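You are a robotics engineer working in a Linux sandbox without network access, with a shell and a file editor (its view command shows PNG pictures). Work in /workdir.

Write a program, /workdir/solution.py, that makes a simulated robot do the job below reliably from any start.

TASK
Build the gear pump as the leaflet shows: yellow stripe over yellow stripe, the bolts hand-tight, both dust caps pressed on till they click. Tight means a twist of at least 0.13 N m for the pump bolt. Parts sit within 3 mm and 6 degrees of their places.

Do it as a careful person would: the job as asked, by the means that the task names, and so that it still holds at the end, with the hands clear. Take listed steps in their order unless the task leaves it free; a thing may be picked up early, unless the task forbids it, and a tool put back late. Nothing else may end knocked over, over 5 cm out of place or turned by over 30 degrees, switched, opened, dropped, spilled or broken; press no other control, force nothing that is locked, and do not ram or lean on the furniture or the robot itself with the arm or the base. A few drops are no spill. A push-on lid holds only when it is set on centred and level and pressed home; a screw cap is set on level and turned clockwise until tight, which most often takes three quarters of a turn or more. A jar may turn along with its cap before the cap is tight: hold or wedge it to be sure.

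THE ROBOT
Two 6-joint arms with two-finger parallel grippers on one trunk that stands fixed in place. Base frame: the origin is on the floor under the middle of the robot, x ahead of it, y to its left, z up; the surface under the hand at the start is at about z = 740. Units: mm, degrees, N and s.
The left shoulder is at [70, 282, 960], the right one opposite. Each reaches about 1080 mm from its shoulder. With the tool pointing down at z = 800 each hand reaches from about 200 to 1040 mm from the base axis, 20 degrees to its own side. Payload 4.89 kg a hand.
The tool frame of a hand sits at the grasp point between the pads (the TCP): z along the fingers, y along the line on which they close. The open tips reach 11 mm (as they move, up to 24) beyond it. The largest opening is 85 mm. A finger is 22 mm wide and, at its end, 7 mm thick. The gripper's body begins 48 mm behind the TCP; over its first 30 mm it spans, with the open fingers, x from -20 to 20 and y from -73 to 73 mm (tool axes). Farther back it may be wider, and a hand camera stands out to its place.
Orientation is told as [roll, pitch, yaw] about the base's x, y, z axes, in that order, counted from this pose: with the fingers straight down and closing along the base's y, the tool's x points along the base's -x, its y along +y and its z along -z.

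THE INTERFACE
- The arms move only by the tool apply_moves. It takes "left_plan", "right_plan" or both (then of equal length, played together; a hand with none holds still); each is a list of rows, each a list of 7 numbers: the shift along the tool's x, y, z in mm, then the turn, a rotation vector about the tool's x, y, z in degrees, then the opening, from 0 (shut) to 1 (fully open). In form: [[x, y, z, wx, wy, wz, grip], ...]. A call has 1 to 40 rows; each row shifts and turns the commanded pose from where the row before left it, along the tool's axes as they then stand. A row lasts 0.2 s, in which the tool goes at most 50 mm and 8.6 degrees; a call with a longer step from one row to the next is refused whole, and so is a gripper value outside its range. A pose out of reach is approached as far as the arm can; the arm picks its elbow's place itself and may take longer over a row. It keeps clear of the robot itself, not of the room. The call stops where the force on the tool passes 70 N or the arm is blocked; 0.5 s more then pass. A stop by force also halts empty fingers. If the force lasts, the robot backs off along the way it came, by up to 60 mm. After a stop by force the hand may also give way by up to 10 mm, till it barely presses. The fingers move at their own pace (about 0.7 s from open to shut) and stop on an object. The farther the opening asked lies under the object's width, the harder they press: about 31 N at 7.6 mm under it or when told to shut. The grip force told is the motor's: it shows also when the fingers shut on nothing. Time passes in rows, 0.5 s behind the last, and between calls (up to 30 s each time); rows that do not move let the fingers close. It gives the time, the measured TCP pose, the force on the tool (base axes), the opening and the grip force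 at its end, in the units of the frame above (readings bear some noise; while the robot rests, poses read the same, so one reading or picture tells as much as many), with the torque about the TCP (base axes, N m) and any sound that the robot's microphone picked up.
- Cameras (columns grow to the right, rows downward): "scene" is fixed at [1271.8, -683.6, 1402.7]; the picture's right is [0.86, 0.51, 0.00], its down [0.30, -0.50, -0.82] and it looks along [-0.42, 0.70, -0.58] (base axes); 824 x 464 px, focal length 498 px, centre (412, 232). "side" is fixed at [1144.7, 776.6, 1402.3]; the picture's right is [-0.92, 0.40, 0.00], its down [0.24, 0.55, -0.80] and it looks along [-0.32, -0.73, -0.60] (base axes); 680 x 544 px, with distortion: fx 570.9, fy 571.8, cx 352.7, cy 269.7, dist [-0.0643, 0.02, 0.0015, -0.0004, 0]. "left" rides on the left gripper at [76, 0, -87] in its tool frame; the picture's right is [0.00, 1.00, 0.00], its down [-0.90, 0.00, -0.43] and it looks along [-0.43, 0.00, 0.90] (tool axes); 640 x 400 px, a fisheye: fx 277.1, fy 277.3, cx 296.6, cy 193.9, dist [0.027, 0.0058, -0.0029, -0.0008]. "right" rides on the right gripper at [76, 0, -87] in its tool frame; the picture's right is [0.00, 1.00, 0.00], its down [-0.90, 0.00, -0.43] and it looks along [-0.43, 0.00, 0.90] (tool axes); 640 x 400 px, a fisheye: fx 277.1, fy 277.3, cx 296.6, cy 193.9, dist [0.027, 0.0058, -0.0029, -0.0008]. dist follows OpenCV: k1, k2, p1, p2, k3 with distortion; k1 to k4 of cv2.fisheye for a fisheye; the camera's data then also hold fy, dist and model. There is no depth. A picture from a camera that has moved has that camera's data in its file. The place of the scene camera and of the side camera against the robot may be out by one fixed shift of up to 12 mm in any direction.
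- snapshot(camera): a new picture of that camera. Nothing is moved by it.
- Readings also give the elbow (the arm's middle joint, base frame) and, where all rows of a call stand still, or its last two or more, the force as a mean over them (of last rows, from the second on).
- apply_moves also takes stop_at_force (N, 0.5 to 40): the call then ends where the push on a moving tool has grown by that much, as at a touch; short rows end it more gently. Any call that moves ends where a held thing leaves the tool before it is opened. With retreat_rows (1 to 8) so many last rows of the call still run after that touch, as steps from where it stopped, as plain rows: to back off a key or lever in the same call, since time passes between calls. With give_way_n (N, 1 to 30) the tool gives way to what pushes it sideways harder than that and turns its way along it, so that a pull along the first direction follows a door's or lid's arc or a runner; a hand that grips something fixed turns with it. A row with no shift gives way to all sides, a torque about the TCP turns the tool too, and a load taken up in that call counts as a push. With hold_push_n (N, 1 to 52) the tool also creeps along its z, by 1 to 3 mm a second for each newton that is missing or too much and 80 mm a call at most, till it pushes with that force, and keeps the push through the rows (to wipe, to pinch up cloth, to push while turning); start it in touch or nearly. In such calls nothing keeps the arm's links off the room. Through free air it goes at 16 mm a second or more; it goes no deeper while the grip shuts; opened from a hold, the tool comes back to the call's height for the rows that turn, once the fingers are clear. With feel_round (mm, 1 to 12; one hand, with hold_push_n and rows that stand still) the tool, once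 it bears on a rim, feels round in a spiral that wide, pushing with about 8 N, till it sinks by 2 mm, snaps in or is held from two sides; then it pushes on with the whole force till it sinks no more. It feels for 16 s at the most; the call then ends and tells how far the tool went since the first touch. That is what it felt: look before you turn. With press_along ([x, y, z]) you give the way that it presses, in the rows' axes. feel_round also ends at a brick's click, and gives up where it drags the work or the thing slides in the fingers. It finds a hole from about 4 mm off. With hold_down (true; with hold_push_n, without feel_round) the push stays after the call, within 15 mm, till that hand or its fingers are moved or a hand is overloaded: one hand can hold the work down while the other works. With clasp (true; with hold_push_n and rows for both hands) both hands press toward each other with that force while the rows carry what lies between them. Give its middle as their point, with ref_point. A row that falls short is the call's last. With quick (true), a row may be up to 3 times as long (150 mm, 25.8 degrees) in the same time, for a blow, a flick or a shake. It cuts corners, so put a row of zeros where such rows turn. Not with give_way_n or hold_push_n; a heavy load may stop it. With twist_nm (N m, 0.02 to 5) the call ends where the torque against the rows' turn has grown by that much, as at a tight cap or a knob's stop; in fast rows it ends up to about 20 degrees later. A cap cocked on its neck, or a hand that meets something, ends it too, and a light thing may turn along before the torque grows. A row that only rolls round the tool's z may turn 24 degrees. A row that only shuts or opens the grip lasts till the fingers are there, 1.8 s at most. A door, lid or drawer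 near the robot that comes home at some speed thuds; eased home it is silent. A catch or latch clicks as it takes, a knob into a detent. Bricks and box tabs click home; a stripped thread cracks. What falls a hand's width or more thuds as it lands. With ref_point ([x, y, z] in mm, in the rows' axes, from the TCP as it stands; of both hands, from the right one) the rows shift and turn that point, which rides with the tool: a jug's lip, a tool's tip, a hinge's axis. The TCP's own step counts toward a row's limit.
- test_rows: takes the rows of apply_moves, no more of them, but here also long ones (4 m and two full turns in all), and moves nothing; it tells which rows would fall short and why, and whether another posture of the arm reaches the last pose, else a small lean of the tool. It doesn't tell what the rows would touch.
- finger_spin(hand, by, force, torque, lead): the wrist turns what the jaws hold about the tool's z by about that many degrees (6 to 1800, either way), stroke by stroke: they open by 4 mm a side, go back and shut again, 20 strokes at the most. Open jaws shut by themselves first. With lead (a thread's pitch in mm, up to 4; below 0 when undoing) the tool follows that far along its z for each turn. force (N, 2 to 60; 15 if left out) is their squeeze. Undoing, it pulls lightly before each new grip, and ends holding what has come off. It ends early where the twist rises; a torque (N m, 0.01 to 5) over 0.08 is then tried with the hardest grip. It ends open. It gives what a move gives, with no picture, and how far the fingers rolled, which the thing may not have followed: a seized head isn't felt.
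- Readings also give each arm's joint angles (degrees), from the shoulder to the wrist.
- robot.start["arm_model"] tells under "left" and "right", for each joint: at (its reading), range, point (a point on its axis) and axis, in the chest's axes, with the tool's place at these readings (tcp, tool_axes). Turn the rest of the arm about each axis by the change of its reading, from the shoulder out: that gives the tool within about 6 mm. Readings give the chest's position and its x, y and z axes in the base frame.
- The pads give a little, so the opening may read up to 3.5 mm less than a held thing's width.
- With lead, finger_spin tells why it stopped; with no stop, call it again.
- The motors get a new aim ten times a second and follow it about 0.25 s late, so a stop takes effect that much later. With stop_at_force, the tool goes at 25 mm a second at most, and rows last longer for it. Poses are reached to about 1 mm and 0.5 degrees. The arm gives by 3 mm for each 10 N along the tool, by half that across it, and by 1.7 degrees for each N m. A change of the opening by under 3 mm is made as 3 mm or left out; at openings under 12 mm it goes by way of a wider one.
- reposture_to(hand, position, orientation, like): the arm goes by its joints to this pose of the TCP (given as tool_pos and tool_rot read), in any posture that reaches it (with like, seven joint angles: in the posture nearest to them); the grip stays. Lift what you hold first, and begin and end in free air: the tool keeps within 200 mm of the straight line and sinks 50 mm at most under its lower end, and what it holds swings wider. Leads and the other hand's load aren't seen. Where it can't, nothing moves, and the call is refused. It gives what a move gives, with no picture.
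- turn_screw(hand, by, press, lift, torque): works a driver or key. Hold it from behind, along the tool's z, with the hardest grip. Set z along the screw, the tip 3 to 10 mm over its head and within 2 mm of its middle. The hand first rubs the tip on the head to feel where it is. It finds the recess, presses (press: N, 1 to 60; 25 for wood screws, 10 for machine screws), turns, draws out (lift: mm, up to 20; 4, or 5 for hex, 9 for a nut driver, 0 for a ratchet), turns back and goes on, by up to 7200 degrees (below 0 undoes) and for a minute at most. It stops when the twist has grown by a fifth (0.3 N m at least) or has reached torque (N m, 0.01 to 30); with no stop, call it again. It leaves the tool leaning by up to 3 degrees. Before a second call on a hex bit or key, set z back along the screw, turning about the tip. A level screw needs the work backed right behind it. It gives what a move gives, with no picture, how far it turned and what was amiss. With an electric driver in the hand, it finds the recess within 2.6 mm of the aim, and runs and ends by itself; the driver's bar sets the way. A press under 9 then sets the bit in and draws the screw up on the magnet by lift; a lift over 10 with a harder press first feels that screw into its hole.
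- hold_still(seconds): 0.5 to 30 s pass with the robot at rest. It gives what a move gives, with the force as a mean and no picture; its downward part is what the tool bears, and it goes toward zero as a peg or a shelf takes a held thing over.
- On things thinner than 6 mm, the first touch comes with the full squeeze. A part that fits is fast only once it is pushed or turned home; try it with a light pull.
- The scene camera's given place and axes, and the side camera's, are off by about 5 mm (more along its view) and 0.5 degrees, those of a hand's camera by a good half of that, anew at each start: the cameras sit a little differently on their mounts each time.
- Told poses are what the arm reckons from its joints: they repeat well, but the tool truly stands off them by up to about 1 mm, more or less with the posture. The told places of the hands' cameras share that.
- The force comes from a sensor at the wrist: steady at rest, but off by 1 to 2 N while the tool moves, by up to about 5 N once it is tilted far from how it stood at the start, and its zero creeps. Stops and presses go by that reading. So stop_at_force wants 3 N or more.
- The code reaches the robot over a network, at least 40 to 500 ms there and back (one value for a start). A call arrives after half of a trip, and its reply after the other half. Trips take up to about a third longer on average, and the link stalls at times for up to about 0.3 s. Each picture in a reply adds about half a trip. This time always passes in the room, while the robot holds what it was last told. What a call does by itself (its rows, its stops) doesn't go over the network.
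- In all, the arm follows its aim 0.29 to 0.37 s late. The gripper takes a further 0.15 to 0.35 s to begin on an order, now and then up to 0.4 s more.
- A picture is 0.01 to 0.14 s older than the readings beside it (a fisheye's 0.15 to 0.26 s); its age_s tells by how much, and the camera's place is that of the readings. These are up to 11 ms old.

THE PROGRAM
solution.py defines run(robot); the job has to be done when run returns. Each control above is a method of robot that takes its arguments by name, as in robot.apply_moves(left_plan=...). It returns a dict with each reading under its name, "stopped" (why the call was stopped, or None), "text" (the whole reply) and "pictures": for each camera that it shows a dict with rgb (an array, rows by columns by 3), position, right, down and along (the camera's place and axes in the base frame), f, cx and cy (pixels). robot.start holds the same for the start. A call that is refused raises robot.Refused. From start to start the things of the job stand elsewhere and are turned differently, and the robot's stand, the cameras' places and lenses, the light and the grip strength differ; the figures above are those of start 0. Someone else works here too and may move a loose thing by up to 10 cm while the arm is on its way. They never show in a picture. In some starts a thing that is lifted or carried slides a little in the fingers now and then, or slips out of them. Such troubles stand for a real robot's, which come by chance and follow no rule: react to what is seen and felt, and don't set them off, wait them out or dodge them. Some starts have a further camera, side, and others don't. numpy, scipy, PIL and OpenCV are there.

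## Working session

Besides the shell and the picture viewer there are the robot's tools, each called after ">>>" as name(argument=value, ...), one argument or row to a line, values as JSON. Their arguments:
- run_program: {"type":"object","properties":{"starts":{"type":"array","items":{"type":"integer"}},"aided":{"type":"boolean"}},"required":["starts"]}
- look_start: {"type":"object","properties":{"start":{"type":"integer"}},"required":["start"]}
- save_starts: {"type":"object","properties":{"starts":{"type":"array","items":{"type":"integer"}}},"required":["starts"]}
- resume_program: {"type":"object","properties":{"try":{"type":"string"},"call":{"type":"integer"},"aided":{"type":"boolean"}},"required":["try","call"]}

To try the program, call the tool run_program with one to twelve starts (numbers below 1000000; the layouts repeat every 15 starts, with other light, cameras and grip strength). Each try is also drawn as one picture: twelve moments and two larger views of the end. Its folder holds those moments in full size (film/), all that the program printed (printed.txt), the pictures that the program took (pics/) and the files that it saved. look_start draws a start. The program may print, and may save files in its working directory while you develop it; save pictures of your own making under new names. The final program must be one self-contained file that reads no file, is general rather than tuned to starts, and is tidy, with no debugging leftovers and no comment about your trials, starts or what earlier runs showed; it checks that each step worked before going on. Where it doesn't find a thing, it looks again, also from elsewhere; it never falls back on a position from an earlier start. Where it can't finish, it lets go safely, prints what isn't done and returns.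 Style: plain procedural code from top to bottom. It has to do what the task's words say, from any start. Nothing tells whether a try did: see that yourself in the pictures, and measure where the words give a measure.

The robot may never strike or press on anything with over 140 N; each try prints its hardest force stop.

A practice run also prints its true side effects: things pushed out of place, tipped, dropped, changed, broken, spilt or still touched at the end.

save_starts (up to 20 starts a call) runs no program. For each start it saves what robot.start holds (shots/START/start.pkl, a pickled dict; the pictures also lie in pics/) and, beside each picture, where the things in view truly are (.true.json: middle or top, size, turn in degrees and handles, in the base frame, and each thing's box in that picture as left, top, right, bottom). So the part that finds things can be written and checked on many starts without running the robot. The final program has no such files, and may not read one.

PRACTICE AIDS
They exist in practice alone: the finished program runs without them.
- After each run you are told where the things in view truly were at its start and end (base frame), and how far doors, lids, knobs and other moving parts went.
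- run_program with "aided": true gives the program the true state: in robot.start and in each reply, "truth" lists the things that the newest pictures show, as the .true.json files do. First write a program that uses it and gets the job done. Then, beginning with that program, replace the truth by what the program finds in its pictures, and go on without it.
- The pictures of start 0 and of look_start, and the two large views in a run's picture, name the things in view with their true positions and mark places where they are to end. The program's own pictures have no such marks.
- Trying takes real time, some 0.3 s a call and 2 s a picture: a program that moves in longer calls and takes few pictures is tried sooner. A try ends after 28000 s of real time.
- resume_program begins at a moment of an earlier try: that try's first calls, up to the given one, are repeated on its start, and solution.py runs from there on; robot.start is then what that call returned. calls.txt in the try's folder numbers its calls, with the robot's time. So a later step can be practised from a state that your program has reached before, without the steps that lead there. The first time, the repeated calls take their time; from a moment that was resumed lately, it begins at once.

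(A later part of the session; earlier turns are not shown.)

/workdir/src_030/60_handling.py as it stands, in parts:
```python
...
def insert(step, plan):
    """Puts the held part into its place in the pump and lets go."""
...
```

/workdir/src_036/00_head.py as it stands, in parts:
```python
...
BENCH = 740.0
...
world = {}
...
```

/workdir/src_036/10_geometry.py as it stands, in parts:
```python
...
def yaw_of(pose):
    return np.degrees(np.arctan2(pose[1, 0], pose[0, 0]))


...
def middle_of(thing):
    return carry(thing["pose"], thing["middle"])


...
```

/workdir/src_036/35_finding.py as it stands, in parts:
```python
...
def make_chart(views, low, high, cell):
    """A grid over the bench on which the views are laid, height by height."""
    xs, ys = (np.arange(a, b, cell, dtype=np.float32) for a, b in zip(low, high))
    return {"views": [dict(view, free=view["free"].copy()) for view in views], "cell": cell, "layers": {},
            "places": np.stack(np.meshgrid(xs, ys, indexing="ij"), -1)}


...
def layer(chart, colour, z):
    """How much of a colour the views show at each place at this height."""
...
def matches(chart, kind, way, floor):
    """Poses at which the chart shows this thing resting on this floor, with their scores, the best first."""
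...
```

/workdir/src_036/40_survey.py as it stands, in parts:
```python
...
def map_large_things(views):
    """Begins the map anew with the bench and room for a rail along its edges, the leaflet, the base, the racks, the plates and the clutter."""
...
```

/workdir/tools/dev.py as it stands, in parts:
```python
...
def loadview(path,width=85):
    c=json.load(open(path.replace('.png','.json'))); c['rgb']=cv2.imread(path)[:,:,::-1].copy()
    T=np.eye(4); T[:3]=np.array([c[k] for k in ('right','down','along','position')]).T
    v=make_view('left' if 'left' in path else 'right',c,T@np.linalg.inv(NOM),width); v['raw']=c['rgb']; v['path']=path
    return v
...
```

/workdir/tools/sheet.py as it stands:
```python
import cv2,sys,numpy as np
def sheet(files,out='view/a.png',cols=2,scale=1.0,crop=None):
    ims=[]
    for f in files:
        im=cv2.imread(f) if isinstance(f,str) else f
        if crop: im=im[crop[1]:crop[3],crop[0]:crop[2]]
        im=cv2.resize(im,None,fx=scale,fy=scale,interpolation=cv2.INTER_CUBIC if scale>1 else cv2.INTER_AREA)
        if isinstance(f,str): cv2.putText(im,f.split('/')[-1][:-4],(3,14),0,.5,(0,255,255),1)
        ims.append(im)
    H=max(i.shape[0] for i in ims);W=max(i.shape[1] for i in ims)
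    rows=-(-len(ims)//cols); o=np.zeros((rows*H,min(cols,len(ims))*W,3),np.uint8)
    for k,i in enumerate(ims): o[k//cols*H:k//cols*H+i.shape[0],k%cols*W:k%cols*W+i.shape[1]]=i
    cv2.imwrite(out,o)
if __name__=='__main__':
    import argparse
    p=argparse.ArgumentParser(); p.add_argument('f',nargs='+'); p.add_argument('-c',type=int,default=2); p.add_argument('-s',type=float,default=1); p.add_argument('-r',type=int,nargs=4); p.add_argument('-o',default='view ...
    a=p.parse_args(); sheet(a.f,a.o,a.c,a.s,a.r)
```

>>> run_program(
  starts=[105,106,107,108,109,110,112,113,114,115,116,118],
  aided=false,
)

```text
start 105: the program ran to its end; ended at 1795 s after 673 calls; force stops 0; side effects: none; picture: runs/036_start105/film.png
truly, at the start (base frame, mm): bronze bushing middle [739.0, -76.0, 750.0], turned -115.0 degrees; bronze bushing middle [863.0, -404.0, 750.0], turned 4.0 degrees; bronze bushing middle [977.0, -185.0, 750.0], turned 53.0 degrees; bronze bushing middle [686.0, -258.0, 750.0], turned 57.0 degrees; dowel pin middle [750.0, -181.0, 799.0], turned 90.0 degrees; dowel pin middle [750.0, -141.0, 799.0], turned 90.0 degrees; drive gear middle [740.0, 52.0, 790.0], turned 132.0 degrees; idler gear middle [750.0, -231.0, 813.0], turned 90.0 degrees; wear plate middle [841.0, -288.0, 753.0], turned 89.0 degrees; gear housing middle [950.0, 172.0, 751.0], turned 123.0 degrees; pump cover middle [940.0, 342.0, 761.0], turned 95.0 degrees; blue dust cap middle [628.0, 307.0, 749.0], turned -109.0 degrees; red dust cap middle [758.0, -11.0, 749.0], turned -148.0 degrees; pump bolt middle [680.0, 207.0, 747.0], turned -177.0 degrees; pump bolt middle [852.0, 314.0, 747.0], turned -1.0 degrees; pump bolt middle [971.0, 54.0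, 747.0], turned -9.0 degrees
truly, at the end (base frame, mm): bronze bushing middle [860.0, -16.0, 800.0], turned 37.0 degrees; bronze bushing middle [860.0, 15.0, 800.0], turned 15.0 degrees; bronze bushing middle [860.0, 15.0, 842.0], turned 82.0 degrees; bronze bushing middle [860.0, -16.0, 842.0], turned 139.0 degrees; dowel pin middle [860.0, 46.0, 815.0], turned -95.0 degrees; dowel pin middle [860.0, -46.0, 815.0], turned -95.0 degrees; drive gear middle [860.0, -16.0, 804.0], turned 125.0 degrees; idler gear middle [860.0, 15.0, 823.0], turned -111.0 degrees; wear plate middle [859.0, 0.0, 806.0], turned 90.0 degrees; gear housing middle [860.0, -1.0, 821.0], turned 90.0 degrees; pump cover middle [861.0, -1.0, 854.0], turned 90.0 degrees; blue dust cap middle [846.0, -1.0, 870.0], turned 63.0 degrees; red dust cap middle [876.0, 0.0, 870.0], turned -125.0 degrees; pump bolt middle [879.0, -42.0, 834.0], turned -92.0 degrees; pump bolt middle [879.0, 42.0, 834.0], turned 54.0 degrees; pump bolt middle [841.0, -42.0, 834.0], turned -152.0 degrees
Trouble: the fingers missed the bushing
Trouble: the arm was stopped on its way
The pump is built.

start 106: the program ran to its end; ended at 2026 s after 758 calls; force stops 0; side effects: none; picture: runs/036_start106/film.png
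truly, at the start (base frame, mm): bronze bushing middle [714.0, -25.0, 750.0], turned -63.0 degrees; bronze bushing middle [675.0, -264.0, 750.0], turned -144.0 degrees; bronze bushing middle [971.0, -20.0, 750.0], turned 151.0 degrees; bronze bushing middle [669.0, -82.0, 750.0], turned -86.0 degrees; dowel pin middle [750.0, -181.0, 799.0], turned 90.0 degrees; dowel pin middle [750.0, -141.0, 799.0], turned 90.0 degrees; drive gear middle [911.0, -225.0, 790.0], turned -85.0 degrees; idler gear middle [750.0, -231.0, 813.0], turned 90.0 degrees; wear plate middle [838.0, -290.0, 753.0], turned 90.0 degrees; gear housing middle [1087.0, 161.0, 751.0], turned -118.0 degrees; pump cover middle [963.0, 398.0, 761.0], turned 0.0 degrees; blue dust cap middle [702.0, 229.0, 749.0], turned 68.0 degrees; red dust cap middle [678.0, 186.0, 749.0], turned -62.0 degrees; pump bolt middle [794.0, -45.0, 747.0], turned -177.0 degrees; pump bolt middle [995.0, 43.0, 747.0], turned 132.0 degrees; pump bolt middle [647.0, 271.0, 747.0], turned 156.0 degrees
truly, at the end (base frame, mm): bronze bushing middle [860.0, -16.0, 800.0], turned -114.0 degrees; bronze bushing middle [860.0, -16.0, 842.0], turned 127.0 degrees; bronze bushing middle [860.0, 15.0, 800.0], turned -67.0 degrees; bronze bushing middle [860.0, 15.0, 842.0], turned -168.0 degrees; dowel pin middle [860.0, 46.0, 815.0], turned -95.0 degrees; dowel pin middle [860.0, -46.0, 815.0], turned -90.0 degrees; drive gear middle [860.0, -16.0, 804.0], turned -61.0 degrees; idler gear middle [860.0, 15.0, 823.0], turned 74.0 degrees; wear plate middle [860.0, -1.0, 806.0], turned 90.0 degrees; gear housing middle [860.0, 0.0, 821.0], turned -90.0 degrees; pump cover middle [860.0, 0.0, 854.0], turned 90.0 degrees; blue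 dust cap middle [845.0, -1.0, 870.0], turned 59.0 degrees; red dust cap middle [875.0, 0.0, 870.0], turned 21.0 degrees; pump bolt middle [879.0, -42.0, 834.0], turned 130.0 degrees; pump bolt middle [841.0, 42.0, 834.0], turned 120.0 degrees; pump bolt middle [879.0, 42.0, 834.0], turned 80.0 degrees
Trouble: the arm was stopped on its way
Trouble: the arm was stopped on its way
The pump is built.

start 107: the program ran to its end; ended at 2206 s after 810 calls; force stops 0; side effects: none; picture: runs/036_start107/film.png
truly, at the start (base frame, mm): bronze bushing middle [662.0, -75.0, 750.0], turned 160.0 degrees; bronze bushing middle [952.0, -58.0, 750.0], turned -50.0 degrees; bronze bushing middle [653.0, 231.0, 750.0], turned -148.0 degrees; bronze bushing middle [849.0, 49.0, 750.0], turned -133.0 degrees; dowel pin middle [950.0, 81.0, 799.0], turned -90.0 degrees; dowel pin middle [950.0, 41.0, 799.0], turned -90.0 degrees; drive gear middle [710.0, 338.0, 790.0], turned 172.0 degrees; idler gear middle [950.0, 131.0, 813.0], turned -90.0 degrees; wear plate middle [863.0, 196.0, 753.0], turned -89.0 degrees; gear housing middle [684.0, -245.0, 751.0], turned 122.0 degrees; pump cover middle [1009.0, -454.0, 761.0], turned 117.0 degrees; blue dust cap middle [859.0, -333.0, 749.0], turned -137.0 degrees; red dust cap middle [796.0, -326.0, 749.0], turned 92.0 degrees; pump bolt middle [871.0, -1.0, 747.0], turned 91.0 degrees; pump bolt middle [821.0, -260.0, 747.0], turned -94.0 degrees; pump bolt middle [791.0, -418.0, 747.0], turned 174.0 degrees
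truly, at the end (base frame, mm): bronze bushing middle [840.0, -86.0, 842.0], turned 112.0 degrees; bronze bushing middle [840.0, -117.0, 842.0], turned -13.0 degrees; bronze bushing middle [840.0, -85.0, 800.0], turned -87.0 degrees; bronze bushing middle [840.0, -116.0, 800.0], turned -125.0 degrees; dowel pin middle [840.0, -146.0, 815.0], turned 155.0 degrees; dowel pin middle [840.0, -54.0, 815.0], turned -64.0 degrees; drive gear middle [840.0, -86.0, 804.0], turned 167.0 degrees; idler gear middle [840.0, -116.0, 823.0], turned -115.0 degrees; wear plate middle [840.0, -101.0, 806.0], turned -90.0 degrees; gear housing middle [840.0, -101.0, 821.0], turned 90.0 degrees; pump cover middle [840.0, -101.0, 854.0], turned -90.0 degrees; blue dust cap middle [855.0, -101.0, 870.0], turned -145.0 degrees; red dust cap middle [825.0, -101.0, 870.0], turned 107.0 degrees; pump bolt middle [859.0, -142.0, 834.0], turned 25.0 degrees; pump bolt middle [821.0, -142.0, 834.0], turned -153.0 degrees; pump bolt middle [821.0, -58.0, 834.0], turned 112.0 degrees
Trouble: the arm was stopped on its way
Trouble: the arm was stopped on its way
The pump is built.

start 108: the program ran to its end; ended at 2111 s after 687 calls; force stops 0; side effects: none; picture: runs/036_start108/film.png
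truly, at the start (base frame, mm): bronze bushing middle [852.0, -271.0, 750.0], turned 69.0 degrees; bronze bushing middle [1103.0, -200.0, 750.0], turned 123.0 degrees; bronze bushing middle [804.0, -29.0, 750.0], turned -103.0 degrees; bronze bushing middle [676.0, -105.0, 750.0], turned 165.0 degrees; dowel pin middle [750.0, -81.0, 799.0], turned 90.0 degrees; dowel pin middle [750.0, -41.0, 799.0], turned 90.0 degrees; drive gear middle [896.0, -51.0, 790.0], turned 72.0 degrees; idler gear middle [750.0, -131.0, 813.0], turned 90.0 degrees; wear plate middle [838.0, -186.0, 753.0], turned 96.0 degrees; gear housing middle [1035.0, 166.0, 751.0], turned 63.0 degrees; pump cover middle [970.0, 506.0, 761.0], turned -46.0 degrees; blue dust cap middle [836.0, 273.0, 749.0], turned 51.0 degrees; red dust cap middle [720.0, 290.0, 749.0], turned 103.0 degrees; pump bolt middle [750.0, 123.0, 747.0], turned -165.0 degrees; pump bolt middle [769.0, 208.0, 747.0], turned 71.0 degrees; pump bolt middle [724.0, 30.0, 747.0], turned -93.0 degrees
truly, at the end (base frame, mm): bronze bushing middle [860.0, 115.0, 800.0], turned -126.0 degrees; bronze bushing middle [860.0, 115.0, 842.0], turned -137.0 degrees; bronze bushing middle [860.0, 84.0, 842.0], turned 154.0 degrees; bronze bushing middle [860.0, 85.0, 800.0], turned 137.0 degrees; dowel pin middle [860.0, 146.0, 815.0], turned 98.0 degrees; dowel pin middle [860.0, 54.0, 815.0], turned 89.0 degrees; drive gear middle [860.0, 84.0, 804.0], turned 59.0 degrees; idler gear middle [860.0, 115.0, 823.0], turned 99.0 degrees; wear plate middle [860.0, 99.0, 806.0], turned 90.0 degrees; gear housing middle [860.0, 100.0, 821.0], turned 90.0 degrees; pump cover middle [861.0, 100.0, 854.0], turned 90.0 degrees; blue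 dust cap middle [846.0, 100.0, 870.0], turned 45.0 degrees; red dust cap middle [876.0, 100.0, 870.0], turned 70.0 degrees; pump bolt middle [841.0, 58.0, 834.0], turned -151.0 degrees; pump bolt middle [879.0, 58.0, 834.0], turned -88.0 degrees; pump bolt middle [879.0, 142.0, 834.0], turned 60.0 degrees
The pump is built.

start 109: the program ran to its end; ended at 1812 s after 641 calls; force stops 0; side effects: none; picture: runs/036_start109/film.png
truly, at the start (base frame, mm): bronze bushing middle [907.0, 105.0, 750.0], turned -91.0 degrees; bronze bushing middle [1033.0, 229.0, 750.0], turned 85.0 degrees; bronze bushing middle [940.0, 360.0, 750.0], turned 32.0 degrees; bronze bushing middle [780.0, 269.0, 750.0], turned -116.0 degrees; dowel pin middle [950.0, 181.0, 799.0], turned -90.0 degrees; dowel pin middle [950.0, 141.0, 799.0], turned -90.0 degrees; drive gear middle [818.0, 156.0, 790.0], turned 70.0 degrees; idler gear middle [950.0, 231.0, 813.0], turned -90.0 degrees; wear plate middle [865.0, 295.0, 753.0], turned -85.0 degrees; gear housing middle [739.0, -197.0, 751.0], turned -31.0 degrees; pump cover middle [1062.0, -323.0, 761.0], turned -90.0 degrees; blue dust cap middle [775.0, -290.0, 749.0], turned -84.0 degrees; red dust cap middle [751.0, -46.0, 749.0], turned 179.0 degrees; pump bolt middle [838.0, -154.0, 747.0], turned 24.0 degrees; pump bolt middle [988.0, 32.0, 747.0], turned 12.0 degrees; pump bolt middle [792.0, -388.0, 747.0], turned -98.0 degrees
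truly, at the end (base frame, mm): bronze bushing middle [840.0, 16.0, 842.0], turned -48.0 degrees; bronze bushing middle [840.0, -15.0, 842.0], turned -13.0 degrees; bronze bushing middle [840.0, -15.0, 800.0], turned 26.0 degrees; bronze bushing middle [840.0, 15.0, 800.0], turned -86.0 degrees; dowel pin middle [840.0, -46.0, 815.0], turned -105.0 degrees; dowel pin middle [840.0, 46.0, 815.0], turned -111.0 degrees; drive gear middle [841.0, 15.0, 804.0], turned 85.0 degrees; idler gear middle [840.0, -16.0, 823.0], turned -108.0 degrees; wear plate middle [840.0, 0.0, 806.0], turned -90.0 degrees; gear housing middle [840.0, 1.0, 821.0], turned -90.0 degrees; pump cover middle [839.0, 0.0, 854.0], turned -90.0 degrees; blue dust cap middle [854.0, 0.0, 870.0], turned -92.0 degrees; red dust cap middle [824.0, 0.0, 870.0], turned 173.0 degrees; pump bolt middle [821.0, 42.0, 834.0], turned 124.0 degrees; pump bolt middle [859.0, 42.0, 834.0], turned 147.0 degrees; pump bolt middle [859.0, -42.0, 834.0], turned -85.0 degrees
Trouble: the arm was stopped on its way
The pump is built.

start 110: the program ran to its end; ended at 356 s after 211 calls; force stops 0; side effects: none; picture: runs/036_start110/film.png
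truly, at the start (base frame, mm): bronze bushing middle [707.0, 183.0, 750.0], turned -150.0 degrees; bronze bushing middle [719.0, 229.0, 750.0], turned 76.0 degrees; bronze bushing middle [1045.0, 178.0, 750.0], turned 108.0 degrees; bronze bushing middle [888.0, 295.0, 750.0], turned 32.0 degrees; dowel pin middle [950.0, 281.0, 799.0], turned -90.0 degrees; dowel pin middle [950.0, 241.0, 799.0], turned -90.0 degrees; drive gear middle [762.0, 292.0, 790.0], turned -165.0 degrees; idler gear middle [950.0, 331.0, 813.0], turned -90.0 degrees; wear plate middle [862.0, 390.0, 753.0], turned -90.0 degrees; gear housing middle [827.0, -92.0, 751.0], turned 36.0 degrees; pump cover middle [1119.0, -302.0, 761.0], turned -157.0 degrees; blue dust cap middle [664.0, -92.0, 749.0], turned -21.0 degrees; red dust cap middle [848.0, -196.0, 749.0], turned -21.0 degrees; pump bolt middle [841.0, 196.0, 752.0], turned 142.0 degrees; pump bolt middle [924.0, 165.0, 747.0], turned 49.0 degrees; pump bolt middle [706.0, -5.0, 748.0], turned 59.0 degrees
truly, at the end (base frame, mm): bronze bushing middle [707.0, 183.0, 750.0], turned -150.0 degrees; bronze bushing middle [719.0, 229.0, 750.0], turned 76.0 degrees; bronze bushing middle [1045.0, 178.0, 750.0], turned 108.0 degrees; bronze bushing middle [888.0, 295.0, 750.0], turned 32.0 degrees; dowel pin middle [950.0, 281.0, 799.0], turned -90.0 degrees; dowel pin middle [950.0, 241.0, 799.0], turned -90.0 degrees; drive gear middle [762.0, 292.0, 790.0], turned -165.0 degrees; idler gear middle [950.0, 331.0, 813.0], turned -90.0 degrees; wear plate middle [862.0, 390.0, 753.0], turned -90.0 degrees; gear housing middle [827.0, -92.0, 751.0], turned 36.0 degrees; pump cover middle [1119.0, -302.0, 761.0], turned -157.0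 degrees; blue dust cap middle [664.0, -92.0, 749.0], turned -21.0 degrees; red dust cap middle [848.0, -196.0, 749.0], turned -21.0 degrees; pump bolt middle [841.0, 196.0, 752.0], turned 142.0 degrees; pump bolt middle [924.0, 165.0, 747.0], turned 49.0 degrees; pump bolt middle [706.0, -5.0, 748.0], turned 59.0 degrees
Trouble: the pump's base is not to be seen
Trouble: the pump's base is not to be seen
Trouble: the pump's base is not to be seen
Stopped: the bench could not be mapped
Not done: bushing, bushing, dowel, dowel, wear plate, idler gear, drive gear, housing, bushing, bushing, cover, bolt, bolt, bolt, bolt, red cap, blue cap

start 112: the program ran to its end; ended at 3349 s after 1041 calls; force stops 0; side effects: none; picture: runs/036_start112/film.png
truly, at the start (base frame, mm): bronze bushing middle [659.0, -215.0, 750.0], turned -32.0 degrees; bronze bushing middle [752.0, -165.0, 750.0], turned -18.0 degrees; bronze bushing middle [691.0, -161.0, 750.0], turned 4.0 degrees; bronze bushing middle [863.0, -234.0, 750.0], turned 175.0 degrees; dowel pin middle [750.0, -281.0, 799.0], turned 90.0 degrees; dowel pin middle [750.0, -241.0, 799.0], turned 90.0 degrees; drive gear middle [917.0, -183.0, 790.0], turned 29.0 degrees; idler gear middle [750.0, -331.0, 813.0], turned 90.0 degrees; wear plate middle [839.0, -389.0, 753.0], turned 86.0 degrees; gear housing middle [981.0, 2.0, 751.0], turned 139.0 degrees; pump cover middle [903.0, 193.0, 761.0], turned -59.0 degrees; blue dust cap middle [925.0, 101.0, 749.0], turned -111.0 degrees; red dust cap middle [688.0, 150.0, 749.0], turned -18.0 degrees; pump bolt middle [938.0, -268.0, 747.0], turned -5.0 degrees; pump bolt middle [782.0, -60.0, 747.0], turned 124.0 degrees; pump bolt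 middle [689.0, -66.0, 747.0], turned 57.0 degrees
truly, at the end (base frame, mm): bronze bushing middle [860.0, -85.0, 842.0], turned -122.0 degrees; bronze bushing middle [860.0, -84.0, 800.0], turned -157.0 degrees; bronze bushing middle [860.0, -115.0, 800.0], turned -49.0 degrees; bronze bushing middle [860.0, -115.0, 842.0], turned 179.0 degrees; dowel pin middle [860.0, -54.0, 815.0], turned -86.0 degrees; dowel pin middle [860.0, -146.0, 815.0], turned 90.0 degrees; drive gear middle [860.0, -115.0, 804.0], turned 44.0 degrees; idler gear middle [860.0, -84.0, 823.0], turned 80.0 degrees; wear plate middle [859.0, -99.0, 806.0], turned 91.0 degrees; gear housing middle [861.0, -100.0, 822.0], turned 89.0 degrees; pump cover middle [861.0, -101.0, 854.0], turned 90.0 degrees; blue dust cap middle [925.0, 101.0, 749.0], turned -111.0 degrees; red dust cap middle [688.0, 150.0, 749.0], turned -18.0 degrees; pump bolt middle [882.0, -58.0, 841.0], turned -164.0 degrees; pump bolt middle [782.0, -60.0, 747.0], turned 124.0 degrees; pump bolt middle [879.0, -142.0, 834.0], turned -104.0 degrees
Stopped: too many attempts at the bolt
Not done: bolt, bolt, red cap, blue cap

start 113: the program ran to its end; ended at 1897 s after 667 calls; force stops 0; side effects: none; picture: runs/036_start113/film.png
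truly, at the start (base frame, mm): bronze bushing middle [791.0, -154.0, 750.0], turned 46.0 degrees; bronze bushing middle [689.0, -204.0, 750.0], turned -35.0 degrees; bronze bushing middle [1005.0, -158.0, 750.0], turned -70.0 degrees; bronze bushing middle [604.0, -339.0, 750.0], turned -23.0 degrees; dowel pin middle [750.0, -281.0, 799.0], turned 90.0 degrees; dowel pin middle [750.0, -241.0, 799.0], turned 90.0 degrees; drive gear middle [894.0, -250.0, 790.0], turned -96.0 degrees; idler gear middle [750.0, -331.0, 813.0], turned 90.0 degrees; wear plate middle [838.0, -390.0, 753.0], turned 90.0 degrees; gear housing middle [1008.0, -71.0, 751.0], turned 153.0 degrees; pump cover middle [806.0, 302.0, 761.0], turned 132.0 degrees; blue dust cap middle [879.0, 49.0, 749.0], turned 152.0 degrees; red dust cap middle [719.0, 214.0, 749.0], turned -154.0 degrees; pump bolt middle [768.0, -102.0, 747.0], turned -95.0 degrees; pump bolt middle [877.0, 104.0, 747.0], turned 60.0 degrees; pump bolt middle [705.0, 30.0, 747.0], turned 152.0 degrees
truly, at the end (base frame, mm): bronze bushing middle [860.0, -85.0, 842.0], turned 139.0 degrees; bronze bushing middle [860.0, -85.0, 800.0], turned 81.0 degrees; bronze bushing middle [860.0, -116.0, 842.0], turned -13.0 degrees; bronze bushing middle [860.0, -116.0, 800.0], turned -11.0 degrees; dowel pin middle [860.0, -54.0, 815.0], turned -81.0 degrees; dowel pin middle [860.0, -146.0, 815.0], turned 90.0 degrees; drive gear middle [860.0, -116.0, 804.0], turned -89.0 degrees; idler gear middle [860.0, -85.0, 823.0], turned 74.0 degrees; wear plate middle [860.0, -100.0, 806.0], turned 90.0 degrees; gear housing middle [860.0, -100.0, 821.0], turned 90.0 degrees; pump cover middle [860.0, -100.0, 854.0], turned 90.0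 degrees; blue dust cap middle [845.0, -100.0, 870.0], turned 174.0 degrees; red dust cap middle [875.0, -100.0, 870.0], turned -125.0 degrees; pump bolt middle [879.0, -58.0, 834.0], turned 174.0 degrees; pump bolt middle [841.0, -58.0, 834.0], turned 121.0 degrees; pump bolt middle [879.0, -142.0, 834.0], turned -86.0 degrees
The pump is built.

start 114: the program ran to its end; ended at 1714 s after 640 calls; force stops 0; side effects: none; picture: runs/036_start114/film.png
truly, at the start (base frame, mm): bronze bushing middle [844.0, -91.0, 750.0], turned -172.0 degrees; bronze bushing middle [983.0, -18.0, 750.0], turned 48.0 degrees; bronze bushing middle [599.0, -189.0, 750.0], turned -130.0 degrees; bronze bushing middle [908.0, -103.0, 750.0], turned 59.0 degrees; dowel pin middle [750.0, -131.0, 799.0], turned 90.0 degrees; dowel pin middle [750.0, -91.0, 799.0], turned 90.0 degrees; drive gear middle [851.0, -337.0, 790.0], turned 85.0 degrees; idler gear middle [750.0, -181.0, 813.0], turned 90.0 degrees; wear plate middle [836.0, -232.0, 753.0], turned 94.0 degrees; gear housing middle [986.0, 205.0, 751.0], turned 129.0 degrees; pump cover middle [868.0, 247.0, 761.0], turned -80.0 degrees; blue dust cap middle [699.0, 167.0, 749.0], turned 44.0 degrees; red dust cap middle [707.0, 255.0, 749.0], turned 23.0 degrees; pump bolt middle [878.0, 350.0, 747.0], turned 96.0 degrees; pump bolt middle [681.0, 354.0, 747.0], turned 122.0 degrees; pump bolt middle [994.0, 418.0, 747.0], turned 51.0 degrees
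truly, at the end (base frame, mm): bronze bushing middle [860.0, 65.0, 800.0], turned 158.0 degrees; bronze bushing middle [860.0, 65.0, 842.0], turned 77.0 degrees; bronze bushing middle [860.0, 35.0, 800.0], turned -167.0 degrees; bronze bushing middle [860.0, 35.0, 842.0], turned 68.0 degrees; dowel pin middle [860.0, 96.0, 815.0], turned 92.0 degrees; dowel pin middle [860.0, 4.0, 815.0], turned 117.0 degrees; drive gear middle [860.0, 35.0, 804.0], turned 94.0 degrees; idler gear middle [860.0, 65.0, 823.0], turned 100.0 degrees; wear plate middle [860.0, 51.0, 806.0], turned 90.0 degrees; gear housing middle [860.0, 51.0, 821.0], turned 90.0 degrees; pump cover middle [860.0, 50.0, 854.0], turned 90.0 degrees; blue dust cap middle [845.0, 50.0, 870.0], turned -1.0 degrees; red dust cap middle [875.0, 50.0, 870.0], turned -111.0 degrees; pump bolt middle [879.0, 92.0, 834.0], turned 67.0 degrees; pump bolt middle [841.0, 8.0, 834.0], turned -146.0 degrees; pump bolt middle [879.0, 8.0, 834.0], turned 90.0 degrees
The pump is built.

start 115: the program ran to its end; ended at 1921 s after 670 calls; force stops 0; side effects: none; picture: runs/036_start115/film.png
truly, at the start (base frame, mm): bronze bushing middle [587.0, 274.0, 750.0], turned -6.0 degrees; bronze bushing middle [964.0, 185.0, 750.0], turned 91.0 degrees; bronze bushing middle [844.0, 269.0, 750.0], turned 71.0 degrees; bronze bushing middle [646.0, 171.0, 750.0], turned 153.0 degrees; dowel pin middle [950.0, 281.0, 799.0], turned -90.0 degrees; dowel pin middle [950.0, 241.0, 799.0], turned -90.0 degrees; drive gear middle [744.0, 237.0, 790.0], turned -23.0 degrees; idler gear middle [950.0, 331.0, 813.0], turned -90.0 degrees; wear plate middle [862.0, 390.0, 753.0], turned -90.0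 degrees; gear housing middle [651.0, -37.0, 751.0], turned 53.0 degrees; pump cover middle [775.0, -218.0, 761.0], turned -36.0 degrees; blue dust cap middle [982.0, 82.0, 749.0], turned -76.0 degrees; red dust cap middle [802.0, -108.0, 749.0], turned 0.0 degrees; pump bolt middle [1015.0, -122.0, 747.0], turned 96.0 degrees; pump bolt middle [1017.0, -361.0, 747.0], turned -73.0 degrees; pump bolt middle [894.0, -244.0, 747.0], turned 40.0 degrees
truly, at the end (base frame, mm): bronze bushing middle [840.0, 84.0, 842.0], turned -52.0 degrees; bronze bushing middle [840.0, 115.0, 842.0], turned 77.0 degrees; dowel pin middle [840.0, 54.0, 815.0], turned -103.0 degrees; dowel pin middle [840.0, 146.0, 815.0], turned -110.0 degrees; drive gear middle [840.0, 116.0, 804.0], turned 0.0 degrees; idler gear middle [840.0, 84.0, 823.0], turned -122.0 degrees; wear plate middle [840.0, 100.0, 806.0], turned -90.0 degrees; gear housing middle [840.0, 99.0, 821.0], turned 90.0 degrees; pump cover middle [840.0, 99.0, 854.0], turned -90.0 degrees; blue dust cap middle [855.0, 99.0, 870.0], turned 13.0 degrees; red dust cap middle [825.0, 99.0, 870.0], turned 121.0 degrees; pump bolt middle [859.0, 142.0, 834.0], turned 31.0 degrees; pump bolt middle [859.0, 58.0, 834.0], turned -113.0 degrees; pump bolt middle [821.0, 142.0, 834.0], turned 120.0 degrees; pump bolt middle [821.0, 58.0, 834.0], turned -179.0 degrees
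Trouble: the arm was stopped on its way
The pump is built.

start 116: the program ran to its end; ended at 1976 s after 766 calls; force stops 0; side effects: none; picture: runs/036_start116/film.png
truly, at the start (base frame, mm): bronze bushing middle [905.0, -125.0, 750.0], turned 75.0 degrees; bronze bushing middle [770.0, -17.0, 750.0], turned -22.0 degrees; bronze bushing middle [1035.0, -103.0, 750.0], turned 11.0 degrees; bronze bushing middle [665.0, -67.0, 750.0], turned 13.0 degrees; dowel pin middle [750.0, -181.0, 799.0], turned 90.0 degrees; dowel pin middle [750.0, -141.0, 799.0], turned 90.0 degrees; drive gear middle [845.0, -155.0, 790.0], turned 92.0 degrees; idler gear middle [750.0, -231.0, 813.0], turned 90.0 degrees; wear plate middle [835.0, -294.0, 753.0], turned 90.0 degrees; gear housing middle [969.0, 223.0, 751.0], turned 80.0 degrees; pump cover middle [1032.0, 42.0, 761.0], turned 93.0 degrees; blue dust cap middle [833.0, 158.0, 749.0], turned -52.0 degrees; red dust cap middle [896.0, 271.0, 749.0], turned -100.0 degrees; pump bolt middle [996.0, 442.0, 747.0], turned 115.0 degrees; pump bolt middle [727.0, 190.0, 747.0], turned 136.0 degrees; pump bolt middle [686.0, 219.0, 747.0], turned 175.0 degrees
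truly, at the end (base frame, mm): bronze bushing middle [860.0, -16.0, 842.0], turned 62.0 degrees; bronze bushing middle [860.0, -15.0, 800.0], turned 11.0 degrees; bronze bushing middle [860.0, 16.0, 842.0], turned 42.0 degrees; bronze bushing middle [860.0, 15.0, 800.0], turned -76.0 degrees; dowel pin middle [860.0, 46.0, 815.0], turned -100.0 degrees; dowel pin middle [860.0, -46.0, 815.0], turned 82.0 degrees; drive gear middle [860.0, -15.0, 804.0], turned 91.0 degrees; idler gear middle [860.0, 16.0, 823.0], turned 68.0 degrees; wear plate middle [860.0, 0.0, 806.0], turned 90.0 degrees; gear housing middle [860.0, -1.0, 821.0], turned 90.0 degrees; pump cover middle [860.0, 0.0, 854.0], turned 90.0 degrees; blue dust cap middle [845.0, 0.0, 870.0], turned -52.0 degrees; red dust cap middle [875.0, 0.0, 870.0], turned -62.0 degrees; pump bolt middle [879.0, -42.0, 834.0], turned 4.0 degrees; pump bolt middle [841.0, -42.0, 834.0], turned -145.0 degrees; pump bolt middle [841.0, 42.0, 834.0], turned 124.0 degrees
Trouble: the hand is caught
Trouble: the arm was stopped on its way
The pump is built.

start 118: the program ran to its end; ended at 1744 s after 650 calls; force stops 0; side effects: none; picture: runs/036_start118/film.png
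truly, at the start (base frame, mm): bronze bushing middle [774.0, 321.0, 750.0], turned -161.0 degrees; bronze bushing middle [810.0, 244.0, 750.0], turned -59.0 degrees; bronze bushing middle [753.0, 212.0, 750.0], turned 160.0 degrees; bronze bushing middle [706.0, 128.0, 750.0], turned -166.0 degrees; dowel pin middle [950.0, 281.0, 799.0], turned -90.0 degrees; dowel pin middle [950.0, 241.0, 799.0], turned -90.0 degrees; drive gear middle [626.0, 166.0, 790.0], turned 102.0 degrees; idler gear middle [950.0, 331.0, 813.0], turned -90.0 degrees; wear plate middle [864.0, 398.0, 753.0], turned -93.0 degrees; gear housing middle [663.0, 5.0, 751.0], turned 95.0 degrees; pump cover middle [1025.0, -333.0, 761.0], turned -94.0 degrees; blue dust cap middle [735.0, 1.0, 749.0], turned 97.0 degrees; red dust cap middle [759.0, -364.0, 749.0], turned -133.0 degrees; pump bolt middle [822.0, -127.0, 747.0], turned -55.0 degrees; pump bolt middle [829.0, -50.0, 747.0], turned -97.0 degrees; pump bolt middle [864.0, -381.0, 747.0], turned -77.0 degrees
truly, at the end (base frame, mm): bronze bushing middle [840.0, 85.0, 800.0], turned -126.0 degrees; bronze bushing middle [841.0, 85.0, 842.0], turned -29.0 degrees; bronze bushing middle [840.0, 115.0, 842.0], turned -109.0 degrees; bronze bushing middle [840.0, 115.0, 800.0], turned 180.0 degrees; dowel pin middle [840.0, 54.0, 815.0], turned -101.0 degrees; dowel pin middle [840.0, 146.0, 815.0], turned -114.0 degrees; drive gear middle [840.0, 115.0, 804.0], turned 147.0 degrees; idler gear middle [841.0, 85.0, 823.0], turned -127.0 degrees; wear plate middle [840.0, 100.0, 806.0], turned -90.0 degrees; gear housing middle [841.0, 100.0, 821.0], turned -90.0 degrees; pump cover middle [841.0, 100.0, 854.0], turned -90.0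 degrees; blue dust cap middle [856.0, 100.0, 870.0], turned 128.0 degrees; red dust cap middle [826.0, 100.0, 870.0], turned 100.0 degrees; pump bolt middle [859.0, 58.0, 834.0], turned -89.0 degrees; pump bolt middle [859.0, 142.0, 834.0], turned 63.0 degrees; pump bolt middle [821.0, 58.0, 834.0], turned -150.0 degrees
Trouble: the arm was stopped on its way
The pump is built.
```

```bash
cd /workdir && cp solution.py old/solution_036.py; ls runs/036_start110/pics | head -40 | tr '\n' ' '; python - <<'E'
import cv2,glob,numpy as np
F=sorted(glob.glob('/workdir/runs/036_start110/pics/*_[lr]*.png'))
F=[f for f in F if '/000_' not in f][:16]
ims=[cv2.resize(cv2.imread(f),(400,250),interpolation=cv2.INTER_AREA) for f in F]
cv2.imwrite('/workdir/view/a.png',np.vstack([np.hstack(ims[i:i+4]) for i in range(0,16,4)]))
E
```

```text
000_left.json 000_left.png 000_right.json 000_right.png 000_scene.json 000_scene.png 000_side.json 000_side.png 003_left.json 003_left.png 007_left.json 007_left.png 011_left.json 011_left.png 014_left.json 014_left.png 018_left.json 018_left.png 022_left.json 022_left.png 026_left.json 026_left.png 029_left.json 029_left.png 034_right.json 034_right.png 038_right.json 038_right.png 042_right.json 042_right.png 045_right.json 045_right.png 049_right.json 049_right.png 053_right.json 053_right.png 057_right.json 057_right.png 060_right.json 060_right.png 
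```

View /workdir/view/a.png

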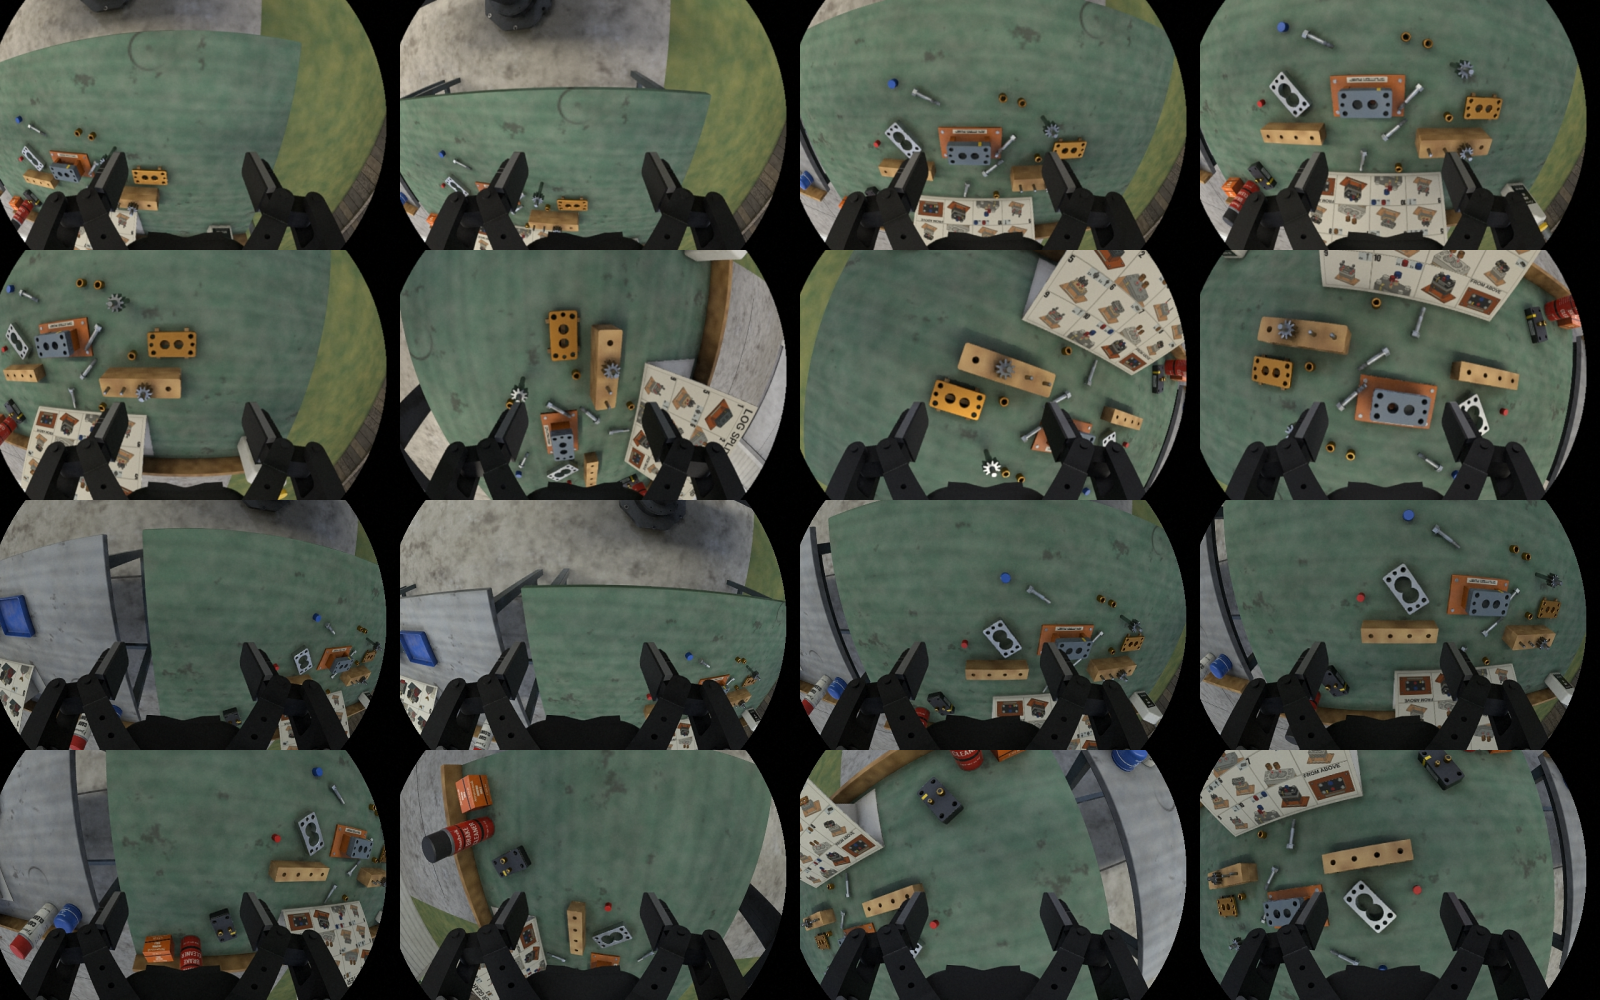

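```bash
cd /workdir && cat > tools/t51.py <<'E'
import sys; sys.path.insert(0,'/workdir/tools')
from dev import *
def final_views(run,a=0,b=16):
    F=sorted((f for f in glob.glob(f'/workdir/runs/{run}/pics/*_[lr]*.png') if '/000_' not in f),key=lambda f:int(os.path.basename(f).split('_')[0]))
    return [loadview(f) for f in F[a:b]]
if __name__=='__main__':
    V=final_views(sys.argv[1])
    try: map_large_things(V)
    except Trouble as e: print(e)
    print(world['bench'])
    for t in world['things']: print(t['kind'],middle_of(t),yaw_of(t['pose']),t.get('score'))
    chart=make_chart(V,*world['bench'],2.5)
    print([(round(s,2),p[:2,3]) for s,p in matches(chart,'base','upright',BENCH)[:3]])
    im=[np.clip(layer(chart,c,z)*255,0,255).astype(np.uint8) for c,z in (('mat',742),('slate',802),('orange',752))]
    cv2.imwrite('view/a.png',np.vstack(im))
E
python tools/t51.py 036_start110
```

```text
[[ 452. -592.]
 [1250.  788.]]
leaflet foot [1159.26   97.02  743.  ] -89.71942252040873 0.4479663670063019
leaflet [1150.26   96.98  877.  ] -89.71942252040873 None
base [839.42  97.13 771.  ] 93.22422058805292 0.490519255399704
low rack [ 932.16 -107.41  762.5 ] 89.99254886387264 0.5701978802680969
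tall rack [947.68 313.22 770.  ] 89.8900391340162 0.5578712224960327
wear plate [860.27 388.92 753.  ] 89.51777787743595 0.6403211951255798
housing [823.51 -95.77 751.  ] 36.3292058518739 0.5296940803527832
cover [1120.12 -303.66  761.  ] -157.07943830023913 0.28468814492225647
plate stand [860.27 388.92 744.25] 89.51777787743595 None
clutter [1201.  -465.   864.5] 0.0 None
rail [407.   0. 784.] 0.0 None
rail [1295.    0.  784.] 0.0 None
[(0.49, array([839.5,  98. ])), (0.18, array([804.5,  98. ])), (0.17, array([854.5, 115.5]))]
```

View /workdir/view/a.png

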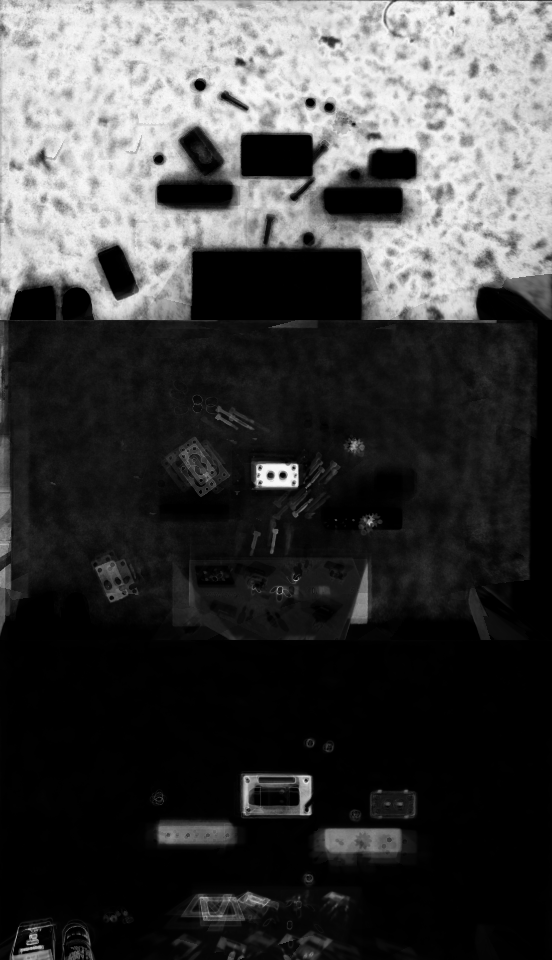

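```bash
cd /workdir && ls runs/036_start110/pics/*_[lr]*.png | wc -l; awk '{print $2,$3,$4,$5}' runs/036_start110/calls.txt | head -3; cat > /tmp/r.py <<'E'
import sys; sys.path.insert(0,'/workdir/tools')
from t51 import *
V=final_views('036_start110',0,60); print(len(V),[v['hand'][0] for v in V])
for k in range(0,len(V),16):
    try: map_large_things(V[k:k+16])
    except Trouble as e: print(e)
    print(world['bench'].ravel(),[(t['kind'],middle_of(t)[:2].round(),round(t.get('score',0),2)) for t in world['things']][:4])
E
python /tmp/r.py
```

```text
68
2.7 s apply_moves 
4.0 s hold_still 
4.1 s snapshot 
60 ['l', 'l', 'l', 'l', 'l', 'l', 'l', 'l', 'r', 'r', 'r', 'r', 'r', 'r', 'r', 'r', 'r', 'r', 'r', 'r', 'r', 'r', 'r', 'r', 'l', 'l', 'l', 'l', 'l', 'l', 'l', 'l', 'l', 'l', 'l', 'l', 'l', 'l', 'l', 'l', 'l', 'l', 'r', 'r', 'r', 'r', 'r', 'r', 'r', 'r', 'l', 'l', 'l', 'l', 'l', 'l', 'l', 'l', 'r', 'r']
[ 452. -592. 1250.  788.] [('leaflet foot', array([1159.,   97.]), 0.45), ('leaflet', array([1150.,   97.]), 0), ('base', array([839.,  97.]), 0.49), ('low rack', array([ 932., -107.]), 0.57)]
the pump's base is not to be seen
[ 458. -394. 1196.  656.] [('leaflet foot', array([897., 230.]), 0.42), ('leaflet', array([888., 231.]), 0), ('low rack', array([ 933., -104.]), 0.49), ('housing', array([829., -94.]), 0.53)]
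the pump's base is not to be seen
[ 452. -586. 1250.  788.] [('leaflet foot', array([892., 223.]), 0.45), ('leaflet', array([884., 224.]), 0), ('low rack', array([ 927., -108.]), 0.58), ('tall rack', array([1171.,  171.]), 0.24)]
the pump's base is not to be seen
[ 452. -586. 1250.  788.] [('leaflet foot', array([891., 227.]), 0.45), ('leaflet', array([882., 229.]), 0), ('low rack', array([ 932., -107.]), 0.71), ('tall rack', array([1172.,  180.]), 0.19)]
```

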